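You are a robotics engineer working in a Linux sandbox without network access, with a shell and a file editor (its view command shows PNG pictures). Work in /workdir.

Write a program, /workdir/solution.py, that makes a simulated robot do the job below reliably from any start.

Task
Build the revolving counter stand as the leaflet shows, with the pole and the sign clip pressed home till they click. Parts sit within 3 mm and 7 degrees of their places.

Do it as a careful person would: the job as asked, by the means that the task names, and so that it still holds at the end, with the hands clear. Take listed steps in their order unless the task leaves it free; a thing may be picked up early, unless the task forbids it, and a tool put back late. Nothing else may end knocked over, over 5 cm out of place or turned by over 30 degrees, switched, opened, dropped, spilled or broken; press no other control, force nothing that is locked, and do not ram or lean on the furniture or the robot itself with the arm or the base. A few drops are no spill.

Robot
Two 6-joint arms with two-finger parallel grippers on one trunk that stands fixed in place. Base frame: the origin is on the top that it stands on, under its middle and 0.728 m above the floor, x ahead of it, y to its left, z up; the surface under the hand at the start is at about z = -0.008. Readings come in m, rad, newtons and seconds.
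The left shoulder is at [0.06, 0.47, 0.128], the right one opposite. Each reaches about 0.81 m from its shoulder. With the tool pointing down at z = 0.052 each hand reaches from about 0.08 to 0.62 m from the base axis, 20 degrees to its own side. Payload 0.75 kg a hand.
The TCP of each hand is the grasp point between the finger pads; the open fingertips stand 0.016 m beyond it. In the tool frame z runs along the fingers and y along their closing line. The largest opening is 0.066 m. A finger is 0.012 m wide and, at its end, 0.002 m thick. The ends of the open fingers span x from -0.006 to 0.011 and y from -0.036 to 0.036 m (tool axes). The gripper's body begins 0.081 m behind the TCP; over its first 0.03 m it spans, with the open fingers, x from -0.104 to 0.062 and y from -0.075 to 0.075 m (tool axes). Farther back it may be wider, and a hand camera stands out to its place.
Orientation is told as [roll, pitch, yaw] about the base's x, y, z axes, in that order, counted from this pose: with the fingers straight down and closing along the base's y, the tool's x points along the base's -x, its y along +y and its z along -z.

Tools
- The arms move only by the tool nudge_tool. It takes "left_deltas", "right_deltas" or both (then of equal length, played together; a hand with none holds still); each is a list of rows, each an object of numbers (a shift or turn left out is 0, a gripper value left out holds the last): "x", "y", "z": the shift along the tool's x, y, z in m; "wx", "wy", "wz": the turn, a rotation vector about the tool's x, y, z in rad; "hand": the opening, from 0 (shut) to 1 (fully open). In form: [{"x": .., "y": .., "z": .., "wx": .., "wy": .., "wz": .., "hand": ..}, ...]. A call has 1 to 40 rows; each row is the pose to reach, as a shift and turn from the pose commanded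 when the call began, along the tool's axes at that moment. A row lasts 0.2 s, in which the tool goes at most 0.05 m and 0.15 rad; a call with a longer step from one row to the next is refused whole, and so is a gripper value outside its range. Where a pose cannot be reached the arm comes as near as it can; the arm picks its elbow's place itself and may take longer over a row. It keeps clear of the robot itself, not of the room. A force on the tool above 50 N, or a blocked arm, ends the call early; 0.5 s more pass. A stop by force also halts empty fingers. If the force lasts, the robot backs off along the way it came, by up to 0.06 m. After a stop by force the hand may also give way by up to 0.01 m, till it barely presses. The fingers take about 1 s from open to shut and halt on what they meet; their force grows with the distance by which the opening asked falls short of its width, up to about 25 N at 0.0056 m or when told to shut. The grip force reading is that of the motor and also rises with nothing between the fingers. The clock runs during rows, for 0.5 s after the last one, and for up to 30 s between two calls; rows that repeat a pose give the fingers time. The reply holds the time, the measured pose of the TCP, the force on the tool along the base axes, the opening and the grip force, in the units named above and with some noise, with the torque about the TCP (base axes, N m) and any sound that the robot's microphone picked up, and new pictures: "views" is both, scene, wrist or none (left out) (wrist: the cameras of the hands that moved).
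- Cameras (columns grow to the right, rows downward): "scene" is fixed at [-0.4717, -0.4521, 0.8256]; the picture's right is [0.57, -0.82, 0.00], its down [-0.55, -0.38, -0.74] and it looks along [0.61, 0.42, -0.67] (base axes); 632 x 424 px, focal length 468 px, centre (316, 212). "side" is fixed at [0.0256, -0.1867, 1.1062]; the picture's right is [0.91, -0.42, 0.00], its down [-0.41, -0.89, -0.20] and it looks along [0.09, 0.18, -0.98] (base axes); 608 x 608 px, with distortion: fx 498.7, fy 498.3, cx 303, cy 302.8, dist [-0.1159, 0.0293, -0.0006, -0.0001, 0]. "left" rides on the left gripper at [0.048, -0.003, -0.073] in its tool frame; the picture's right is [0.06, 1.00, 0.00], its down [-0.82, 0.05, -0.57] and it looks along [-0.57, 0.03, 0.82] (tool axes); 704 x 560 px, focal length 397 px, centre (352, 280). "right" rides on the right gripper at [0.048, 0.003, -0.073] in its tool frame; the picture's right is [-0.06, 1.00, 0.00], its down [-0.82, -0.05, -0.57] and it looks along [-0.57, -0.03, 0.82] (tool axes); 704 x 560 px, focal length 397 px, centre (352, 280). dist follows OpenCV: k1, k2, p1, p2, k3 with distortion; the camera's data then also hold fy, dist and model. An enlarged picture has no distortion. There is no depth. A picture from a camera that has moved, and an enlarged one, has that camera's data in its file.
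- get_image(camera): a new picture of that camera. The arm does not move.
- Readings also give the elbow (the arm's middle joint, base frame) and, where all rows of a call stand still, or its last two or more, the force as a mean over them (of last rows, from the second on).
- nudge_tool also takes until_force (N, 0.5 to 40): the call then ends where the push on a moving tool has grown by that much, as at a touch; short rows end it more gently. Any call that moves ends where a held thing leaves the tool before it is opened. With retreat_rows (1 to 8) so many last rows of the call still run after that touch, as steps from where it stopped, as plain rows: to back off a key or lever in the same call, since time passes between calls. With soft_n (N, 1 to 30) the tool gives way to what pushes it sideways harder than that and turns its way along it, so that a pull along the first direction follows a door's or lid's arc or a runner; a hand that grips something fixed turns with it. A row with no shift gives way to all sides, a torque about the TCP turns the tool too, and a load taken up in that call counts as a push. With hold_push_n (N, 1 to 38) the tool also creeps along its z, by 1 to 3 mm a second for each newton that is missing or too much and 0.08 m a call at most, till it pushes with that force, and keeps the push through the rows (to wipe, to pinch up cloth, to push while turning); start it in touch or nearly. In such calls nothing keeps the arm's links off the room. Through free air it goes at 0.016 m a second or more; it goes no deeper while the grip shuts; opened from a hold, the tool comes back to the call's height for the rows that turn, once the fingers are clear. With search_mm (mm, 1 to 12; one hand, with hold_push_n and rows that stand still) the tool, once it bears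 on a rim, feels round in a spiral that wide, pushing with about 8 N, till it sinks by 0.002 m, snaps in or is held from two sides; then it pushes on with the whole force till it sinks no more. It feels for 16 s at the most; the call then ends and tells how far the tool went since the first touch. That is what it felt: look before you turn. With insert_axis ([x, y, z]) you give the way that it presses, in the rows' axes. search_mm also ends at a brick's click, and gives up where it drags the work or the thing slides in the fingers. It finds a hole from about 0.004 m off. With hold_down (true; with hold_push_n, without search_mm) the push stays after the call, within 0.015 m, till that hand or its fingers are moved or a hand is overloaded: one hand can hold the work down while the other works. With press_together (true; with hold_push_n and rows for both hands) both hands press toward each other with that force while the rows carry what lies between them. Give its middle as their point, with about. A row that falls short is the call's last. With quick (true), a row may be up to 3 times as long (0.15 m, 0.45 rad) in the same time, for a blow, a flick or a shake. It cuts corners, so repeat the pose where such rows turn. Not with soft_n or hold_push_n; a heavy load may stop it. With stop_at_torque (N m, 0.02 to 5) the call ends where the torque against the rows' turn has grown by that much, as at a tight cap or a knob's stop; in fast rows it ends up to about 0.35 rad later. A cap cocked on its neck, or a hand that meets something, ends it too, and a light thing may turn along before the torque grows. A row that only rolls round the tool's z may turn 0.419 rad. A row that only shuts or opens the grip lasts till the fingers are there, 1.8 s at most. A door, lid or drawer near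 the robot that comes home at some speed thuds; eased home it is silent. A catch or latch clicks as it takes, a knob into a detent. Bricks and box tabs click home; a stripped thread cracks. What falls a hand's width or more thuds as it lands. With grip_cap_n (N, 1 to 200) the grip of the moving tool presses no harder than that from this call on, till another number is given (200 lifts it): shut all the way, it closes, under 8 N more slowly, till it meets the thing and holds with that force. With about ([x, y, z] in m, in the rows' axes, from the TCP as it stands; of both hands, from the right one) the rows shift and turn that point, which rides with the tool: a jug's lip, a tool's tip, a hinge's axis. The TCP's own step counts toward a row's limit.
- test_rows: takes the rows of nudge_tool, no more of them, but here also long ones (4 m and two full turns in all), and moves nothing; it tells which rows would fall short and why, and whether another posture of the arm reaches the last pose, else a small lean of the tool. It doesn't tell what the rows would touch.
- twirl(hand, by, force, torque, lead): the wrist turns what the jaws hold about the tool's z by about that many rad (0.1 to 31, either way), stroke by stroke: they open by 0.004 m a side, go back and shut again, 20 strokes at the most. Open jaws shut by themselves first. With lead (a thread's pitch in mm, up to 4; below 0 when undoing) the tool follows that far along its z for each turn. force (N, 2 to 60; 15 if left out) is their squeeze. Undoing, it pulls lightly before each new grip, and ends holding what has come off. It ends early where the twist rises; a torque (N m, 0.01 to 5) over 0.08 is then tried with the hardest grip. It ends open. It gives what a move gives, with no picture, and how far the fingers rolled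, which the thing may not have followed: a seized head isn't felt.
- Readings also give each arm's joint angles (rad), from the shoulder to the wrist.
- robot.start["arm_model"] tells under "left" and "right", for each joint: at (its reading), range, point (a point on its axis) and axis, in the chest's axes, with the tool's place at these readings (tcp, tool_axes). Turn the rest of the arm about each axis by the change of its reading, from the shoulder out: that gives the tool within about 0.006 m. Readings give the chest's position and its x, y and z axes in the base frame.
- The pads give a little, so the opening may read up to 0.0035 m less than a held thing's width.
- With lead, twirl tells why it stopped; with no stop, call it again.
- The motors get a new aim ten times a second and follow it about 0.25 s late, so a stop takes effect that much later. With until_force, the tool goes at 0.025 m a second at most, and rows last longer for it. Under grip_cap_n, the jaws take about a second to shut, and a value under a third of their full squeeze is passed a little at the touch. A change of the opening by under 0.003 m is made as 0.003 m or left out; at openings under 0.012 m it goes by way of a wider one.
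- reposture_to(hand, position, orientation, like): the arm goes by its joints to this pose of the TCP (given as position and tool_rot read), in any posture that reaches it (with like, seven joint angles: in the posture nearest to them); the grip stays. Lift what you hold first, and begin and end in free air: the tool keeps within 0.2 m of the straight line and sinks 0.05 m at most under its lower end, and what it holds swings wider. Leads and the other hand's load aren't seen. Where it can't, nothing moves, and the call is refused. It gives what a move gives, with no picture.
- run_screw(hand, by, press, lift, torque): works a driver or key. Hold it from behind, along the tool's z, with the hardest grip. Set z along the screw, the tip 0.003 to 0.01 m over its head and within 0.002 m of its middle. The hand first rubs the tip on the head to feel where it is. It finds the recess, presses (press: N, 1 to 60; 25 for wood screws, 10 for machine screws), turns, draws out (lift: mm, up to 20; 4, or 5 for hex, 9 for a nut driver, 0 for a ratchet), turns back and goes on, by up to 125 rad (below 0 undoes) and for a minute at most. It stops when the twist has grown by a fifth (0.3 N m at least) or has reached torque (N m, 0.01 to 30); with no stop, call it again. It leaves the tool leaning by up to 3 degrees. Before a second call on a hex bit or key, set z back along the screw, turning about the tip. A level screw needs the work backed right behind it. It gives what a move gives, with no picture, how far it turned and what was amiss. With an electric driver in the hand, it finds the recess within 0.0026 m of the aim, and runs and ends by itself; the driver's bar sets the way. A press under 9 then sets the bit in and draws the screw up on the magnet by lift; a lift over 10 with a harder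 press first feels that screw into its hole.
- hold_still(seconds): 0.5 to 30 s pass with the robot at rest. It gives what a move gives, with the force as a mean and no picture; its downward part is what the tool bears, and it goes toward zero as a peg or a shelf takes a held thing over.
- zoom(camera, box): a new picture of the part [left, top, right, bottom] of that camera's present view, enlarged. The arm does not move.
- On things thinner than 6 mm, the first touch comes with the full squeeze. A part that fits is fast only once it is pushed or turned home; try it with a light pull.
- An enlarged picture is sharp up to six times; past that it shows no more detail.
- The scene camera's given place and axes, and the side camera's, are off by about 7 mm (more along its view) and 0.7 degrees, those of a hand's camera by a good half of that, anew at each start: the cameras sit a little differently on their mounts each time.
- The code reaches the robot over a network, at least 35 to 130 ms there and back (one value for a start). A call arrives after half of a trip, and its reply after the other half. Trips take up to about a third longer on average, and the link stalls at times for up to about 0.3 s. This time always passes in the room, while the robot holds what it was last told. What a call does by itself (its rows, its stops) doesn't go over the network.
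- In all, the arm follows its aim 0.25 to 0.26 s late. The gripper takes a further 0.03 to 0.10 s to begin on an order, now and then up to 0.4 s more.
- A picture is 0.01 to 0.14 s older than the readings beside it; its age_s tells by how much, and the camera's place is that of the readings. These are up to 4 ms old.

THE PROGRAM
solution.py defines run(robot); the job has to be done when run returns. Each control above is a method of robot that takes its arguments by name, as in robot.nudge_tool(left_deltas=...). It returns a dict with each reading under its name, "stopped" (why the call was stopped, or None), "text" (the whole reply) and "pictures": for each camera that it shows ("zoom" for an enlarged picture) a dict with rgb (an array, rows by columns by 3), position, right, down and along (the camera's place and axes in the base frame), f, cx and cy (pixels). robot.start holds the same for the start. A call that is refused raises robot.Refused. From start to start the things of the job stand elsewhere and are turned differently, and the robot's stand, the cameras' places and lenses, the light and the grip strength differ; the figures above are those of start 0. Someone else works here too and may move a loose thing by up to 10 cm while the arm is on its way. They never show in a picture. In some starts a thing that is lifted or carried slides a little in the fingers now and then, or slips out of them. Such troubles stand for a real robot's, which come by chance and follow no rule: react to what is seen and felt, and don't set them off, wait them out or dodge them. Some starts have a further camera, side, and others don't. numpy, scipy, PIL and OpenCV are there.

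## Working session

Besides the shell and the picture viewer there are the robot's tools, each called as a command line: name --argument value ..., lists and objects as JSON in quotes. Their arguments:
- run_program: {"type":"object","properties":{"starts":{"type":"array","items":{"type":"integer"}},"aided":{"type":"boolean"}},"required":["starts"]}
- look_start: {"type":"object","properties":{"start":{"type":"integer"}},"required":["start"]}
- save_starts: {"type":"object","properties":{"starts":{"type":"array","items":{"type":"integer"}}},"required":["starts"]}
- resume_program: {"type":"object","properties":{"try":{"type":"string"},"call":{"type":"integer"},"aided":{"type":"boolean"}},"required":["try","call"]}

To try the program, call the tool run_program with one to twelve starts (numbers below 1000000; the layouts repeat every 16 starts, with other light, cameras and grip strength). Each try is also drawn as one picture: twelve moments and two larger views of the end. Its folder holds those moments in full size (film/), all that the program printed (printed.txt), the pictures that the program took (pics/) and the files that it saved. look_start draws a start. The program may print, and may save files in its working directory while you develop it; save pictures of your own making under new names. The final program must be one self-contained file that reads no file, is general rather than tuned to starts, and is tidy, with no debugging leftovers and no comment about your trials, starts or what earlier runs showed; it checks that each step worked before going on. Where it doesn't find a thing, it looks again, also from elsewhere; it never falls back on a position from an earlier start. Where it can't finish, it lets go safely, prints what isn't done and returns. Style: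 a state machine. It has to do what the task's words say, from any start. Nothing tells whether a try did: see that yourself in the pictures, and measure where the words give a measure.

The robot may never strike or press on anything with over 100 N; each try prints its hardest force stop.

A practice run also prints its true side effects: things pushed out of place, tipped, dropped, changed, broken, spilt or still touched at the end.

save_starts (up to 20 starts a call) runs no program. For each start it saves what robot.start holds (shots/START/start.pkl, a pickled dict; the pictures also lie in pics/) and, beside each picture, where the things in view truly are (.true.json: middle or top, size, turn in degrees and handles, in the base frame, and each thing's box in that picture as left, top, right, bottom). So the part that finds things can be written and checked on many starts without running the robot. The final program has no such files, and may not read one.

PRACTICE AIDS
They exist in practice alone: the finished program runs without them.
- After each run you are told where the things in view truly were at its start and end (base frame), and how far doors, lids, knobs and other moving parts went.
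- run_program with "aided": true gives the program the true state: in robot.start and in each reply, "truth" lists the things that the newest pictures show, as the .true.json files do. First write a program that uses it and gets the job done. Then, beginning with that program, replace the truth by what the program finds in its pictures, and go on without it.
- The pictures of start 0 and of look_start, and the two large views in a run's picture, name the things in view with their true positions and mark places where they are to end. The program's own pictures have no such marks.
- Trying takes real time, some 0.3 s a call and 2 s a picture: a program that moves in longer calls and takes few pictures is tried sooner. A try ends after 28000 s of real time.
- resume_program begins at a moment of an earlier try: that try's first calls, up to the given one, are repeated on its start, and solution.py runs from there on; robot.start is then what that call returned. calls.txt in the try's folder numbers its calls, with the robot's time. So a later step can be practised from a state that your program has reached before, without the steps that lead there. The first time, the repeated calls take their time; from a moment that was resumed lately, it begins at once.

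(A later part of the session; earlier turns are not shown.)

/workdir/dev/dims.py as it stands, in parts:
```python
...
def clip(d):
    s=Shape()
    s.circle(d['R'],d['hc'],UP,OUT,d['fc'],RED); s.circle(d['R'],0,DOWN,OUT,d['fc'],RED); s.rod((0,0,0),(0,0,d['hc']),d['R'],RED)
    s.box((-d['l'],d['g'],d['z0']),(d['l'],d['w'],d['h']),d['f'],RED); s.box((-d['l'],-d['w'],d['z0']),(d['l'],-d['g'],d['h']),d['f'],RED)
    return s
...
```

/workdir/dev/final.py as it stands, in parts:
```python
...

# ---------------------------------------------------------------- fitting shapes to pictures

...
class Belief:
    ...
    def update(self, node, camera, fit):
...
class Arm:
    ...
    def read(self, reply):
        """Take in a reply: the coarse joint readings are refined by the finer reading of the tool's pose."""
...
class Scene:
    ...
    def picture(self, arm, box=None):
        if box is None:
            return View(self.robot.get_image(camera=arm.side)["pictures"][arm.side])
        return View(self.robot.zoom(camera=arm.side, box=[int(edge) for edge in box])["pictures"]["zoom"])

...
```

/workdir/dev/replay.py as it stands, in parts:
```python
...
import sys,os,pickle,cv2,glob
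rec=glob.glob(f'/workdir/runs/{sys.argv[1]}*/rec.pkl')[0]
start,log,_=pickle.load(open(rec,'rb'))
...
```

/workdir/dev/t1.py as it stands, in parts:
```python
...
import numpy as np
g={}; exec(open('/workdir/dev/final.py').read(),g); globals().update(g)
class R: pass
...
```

View /workdir/dev/m.png

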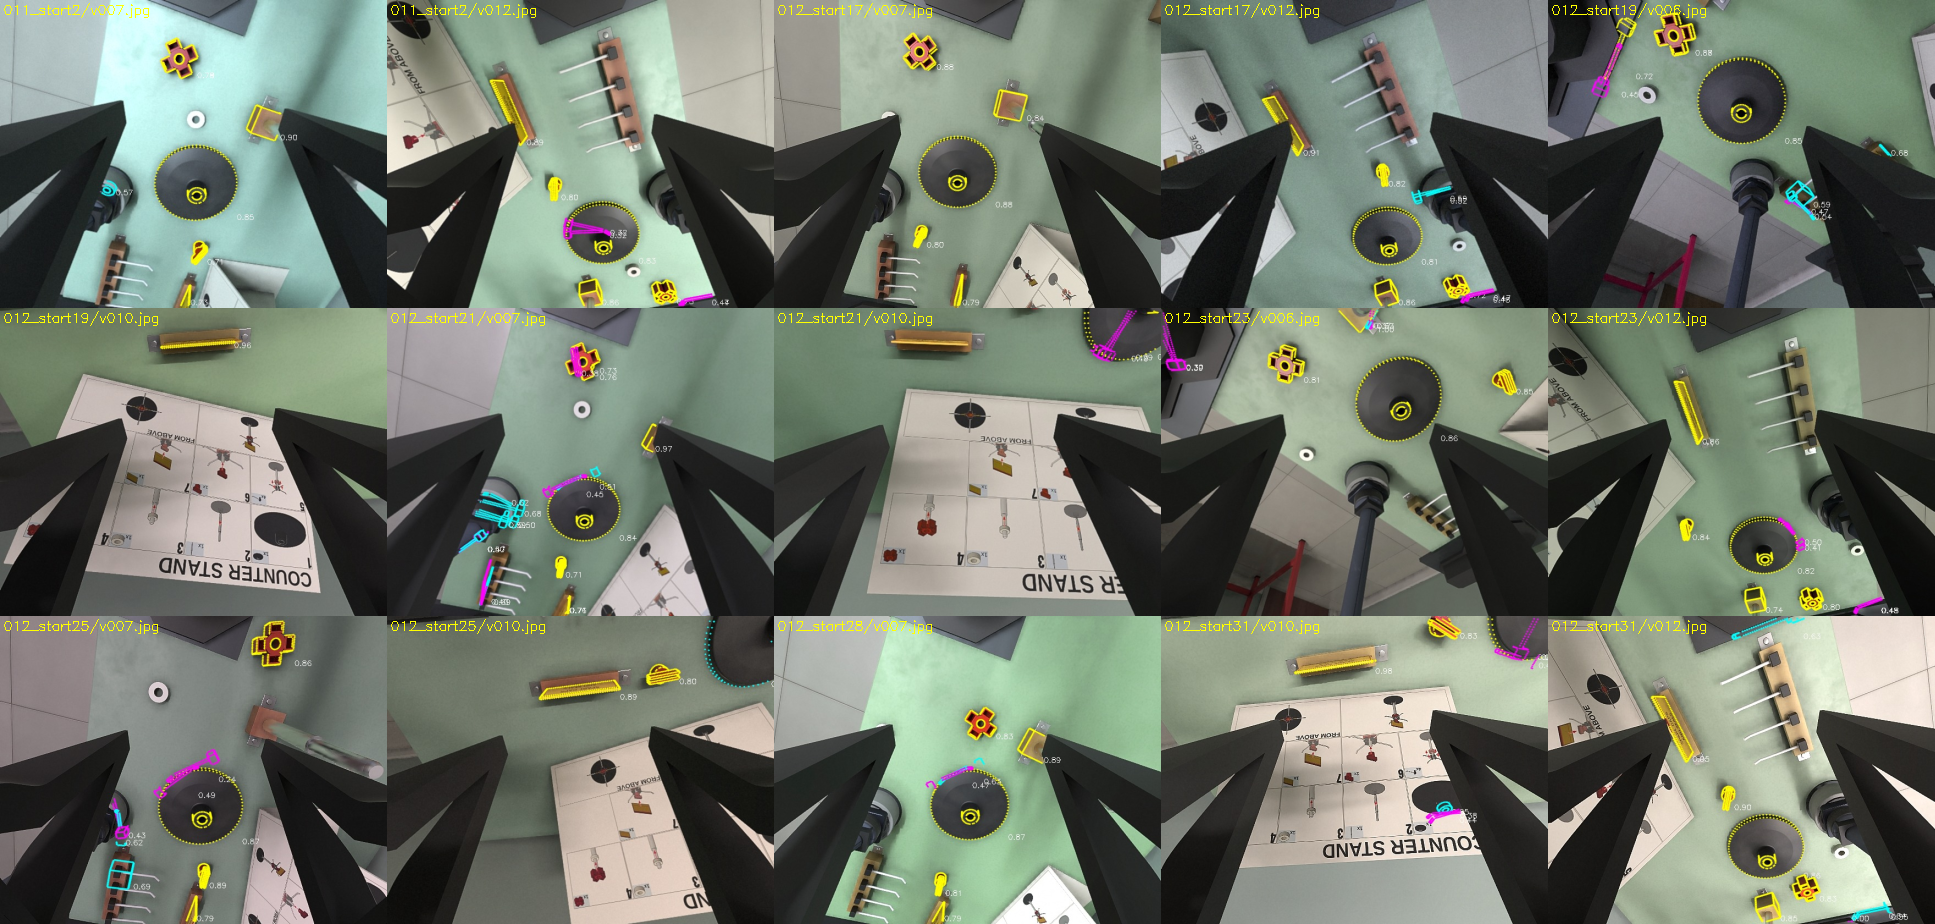

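```bash
cd /workdir/dev; cat > c1.py <<'E'
import pickle,glob,cv2,numpy as np
g={}; exec(open('/workdir/dev/final.py').read(),g); globals().update(g)
np.set_printoptions(precision=2,suppress=True,linewidth=200)
tiles=[]
for d in sorted(glob.glob('/workdir/runs/01[12]_*')):
    start,log,_=pickle.load(open(d+'/rec.pkl','rb'))
    pics=[(k['camera'],cv2.imdecode(r['pictures'][k['camera']]['rgb'],1)) for n,k,r in log if n=='get_image']
    for side in('left','right'):
        ims=[im for s,im in pics if s==side]
        fin=np.array([np.r_[im[330:360,60:130].reshape(-1,3),im[330:360,600:660].reshape(-1,3),im[480:540,20:70].reshape(-1,3),im[480:540,640:690].reshape(-1,3)].mean(0) for im in ims])
        f=fin.mean(0)
        H=np.zeros((200,200)); tab=[]
        for im in ims:
            s=cv2.GaussianBlur(im.astype(np.float32),(0,0),1)+4
            lg=np.log(s); u=lg[...,0]-lg[...,1]; v=lg[...,2]-lg[...,1]; m=s.max(2)>60
            H+=np.histogram2d(v[m],u[m],200,[[-1.5,0.5],[-0.6,1.4]])[0]
            tab.append(np.median(im[:200,200:500].reshape(-1,3),0))
        print(d[-8:],side[0],'finger',f,'f chroma',np.log((f[[0,2]]+4)/(f[1]+4)),'table',np.median(tab,0),np.log((np.median(tab,0)[[0,2]]+4)/(np.median(tab,0)[1]+4)))
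        t=cv2.cvtColor(np.clip(np.log1p(H)*35,0,255).astype(np.uint8)[::-1],cv2.COLOR_GRAY2BGR); t=cv2.resize(t,None,fx=1.5,fy=1.5)
        cv2.line(t,(90,0),(90,300),(0,0,160)); cv2.line(t,(0,75),(300,75),(0,0,160))
        cv2.putText(t,d[-7:]+side[0],(150,15),0,0.5,(0,255,255)); tiles.append(t)
cv2.imwrite('m.png',np.vstack([np.hstack(tiles[i:i+6]) for i in range(0,18,6)]))
E
python3 c1.py
```

```text
1_start0 l finger [39.19 36.06 35.38] f chroma [ 0.08 -0.02] table [153. 159. 144.] [-0.04 -0.1 ]
1_start0 r finger [34.16 33.34 32.41] f chroma [ 0.02 -0.03] table [125. 136. 123.] [-0.08 -0.1 ]
1_start2 l finger [31.54 36.5  36.51] f chroma [-0.13  0.  ] table [165. 210. 204.] [-0.24 -0.03]
1_start2 r finger [36.71 38.29 35.24] f chroma [-0.04 -0.08] table [144. 167. 146.] [-0.14 -0.13]
_start17 l finger [27.14 27.71 25.53] f chroma [-0.02 -0.07] table [142. 156. 137.] [-0.09 -0.13]
_start17 r finger [34.27 36.67 37.21] f chroma [-0.06  0.01] table [132. 153. 142.] [-0.14 -0.07]
_start19 l finger [40.55 42.94 44.11] f chroma [-0.05  0.02] table [124. 152. 125.] [-0.2  -0.19]
_start19 r finger [26.75 25.46 24.54] f chroma [ 0.04 -0.03] table [122. 138. 109.] [-0.12 -0.23]
_start21 l finger [35.31 35.42 36.  ] f chroma [-0.    0.01] table [138. 159. 144.] [-0.14 -0.1 ]
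_start21 r finger [27.06 27.83 26.28] f chroma [-0.02 -0.05] table [117. 136. 114.] [-0.15 -0.17]
_start23 l finger [28.54 28.81 26.39] f chroma [-0.01 -0.08] table [143. 159. 134.] [-0.1  -0.17]
_start23 r finger [28.09 30.97 26.99] f chroma [-0.09 -0.12] table [123. 144. 119.] [-0.15 -0.19]
_start25 l finger [29.25 28.17 28.23] f chroma [0.03 0.  ] table [116. 121. 116.] [-0.04 -0.04]
_start25 r finger [21.99 21.36 18.86] f chroma [ 0.02 -0.1 ] table [115. 121. 107.] [-0.05 -0.12]
_start28 l finger [35.12 37.5  35.65] f chroma [-0.06 -0.05] table [147. 180. 147.] [-0.2 -0.2]
_start28 r finger [25.9  28.35 24.36] f chroma [-0.08 -0.13] table [113. 143. 104.] [-0.23 -0.31]
_start31 l finger [34.19 31.86 32.87] f chroma [0.06 0.03] table [159. 158. 152.] [ 0.01 -0.04]
_start31 r finger [38.64 37.55 34.57] f chroma [ 0.03 -0.07] table [173. 181. 156.] [-0.04 -0.15]
```

View /workdir/dev/m.png

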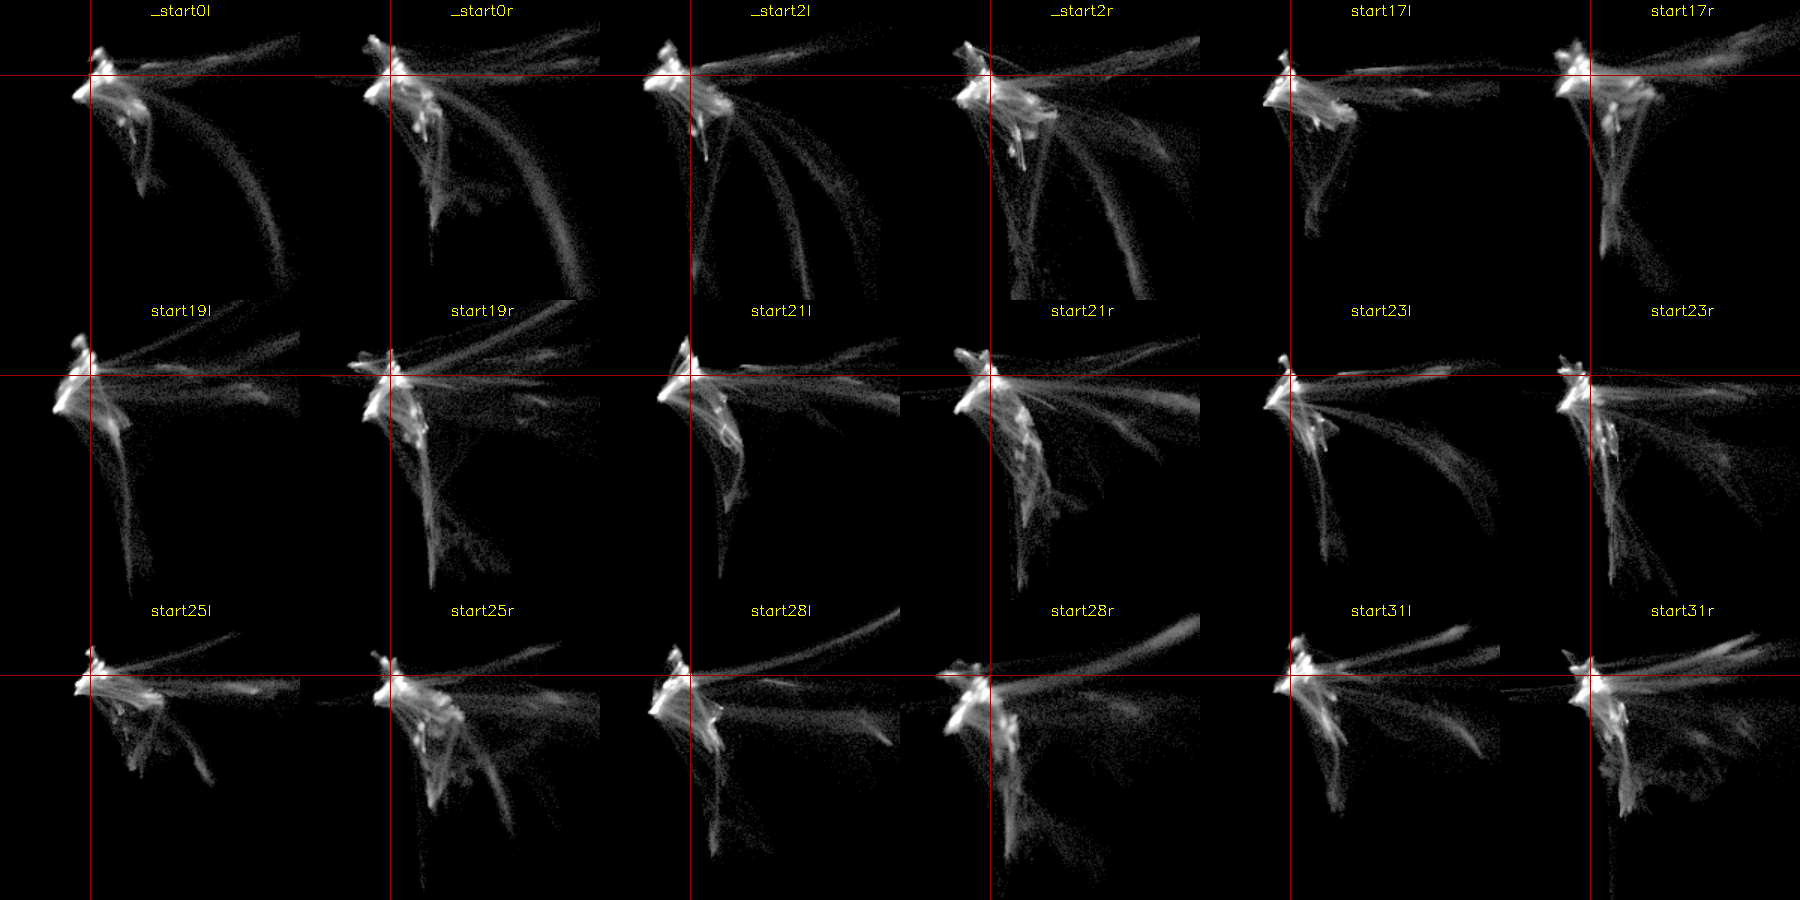

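```bash
cd /workdir/dev; cat > c2.py <<'E'
import pickle,glob,cv2,sys,numpy as np
g={}; exec(open('/workdir/dev/final.py').read(),g); globals().update(g)
def patches(s):
    r,g_,b=np.moveaxis(np.log(s+6),-1,0); low=s.min(2); top=s.max(2)
    u,v=r-g_,b-g_
    green=-(u+v)/2
    tab=(u<-0.06)&(v<-0.02)&(top>60)
    tg=np.median(green[tab]); tl=np.median(s[...,1][tab])
    hat=low/(cv2.morphologyEx(low,cv2.MORPH_OPEN,np.ones((51,51),np.uint8))+1)
    tlow=np.median(low[tab])
    white=(hat>1.2)&(np.abs(u)<0.15)&(np.abs(v)<0.17)&(green<0.6*tg)&(low>0.95*tlow)
    red=(u>0.52)&(top>35); yellow=(v<-0.58)&(u<0.5)&(u>-0.1); wood=(u-v>0.28)&(u>0.03)&~red&~yellow&(top>50)
    dark=(top<0.8*tl)&(green<0.4*tg)&(np.abs(u-v)<0.25)&~red
    return dict(white=white,red=red,yellow=yellow,wood=wood,dark=dark)
cols=dict(dark=(90,0,0),wood=(0,110,160),white=(255,255,255),red=(0,0,255),yellow=(0,255,255))
tiles=[]
for d in sorted(glob.glob('/workdir/runs/01[12]_*')):
    start,log,_=pickle.load(open(d+'/rec.pkl','rb'))
    pics=[(k['camera'],cv2.imdecode(r['pictures'][k['camera']]['rgb'],1)) for n,k,r in log if n=='get_image']
    for i in map(int,sys.argv[1:]):
        side,im=pics[i]; s0=start['pictures'][side]['rgb']
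        f=np.r_[s0[480:540,20:70].reshape(-1,3),s0[480:540,640:690].reshape(-1,3)].mean(0)
        s=cv2.GaussianBlur(im.astype(np.float32),(0,0),0.8)*(f.mean()/f).astype(np.float32)
        P=patches(s); o=(s[...,::-1]*0.35).astype(np.uint8)
        for k,c in cols.items(): o[P[k]]=c
        o=cv2.resize(o,None,fx=0.47,fy=0.47,interpolation=cv2.INTER_AREA); cv2.putText(o,d[-2:],(5,15),0,0.5,(0,255,0)); tiles.append(o)
cv2.imwrite('m.png',np.vstack([np.hstack(tiles[i:i+6]) for i in range(0,len(tiles),6)]))
E
python3 c2.py 4 9
```

```text
(no output)
```

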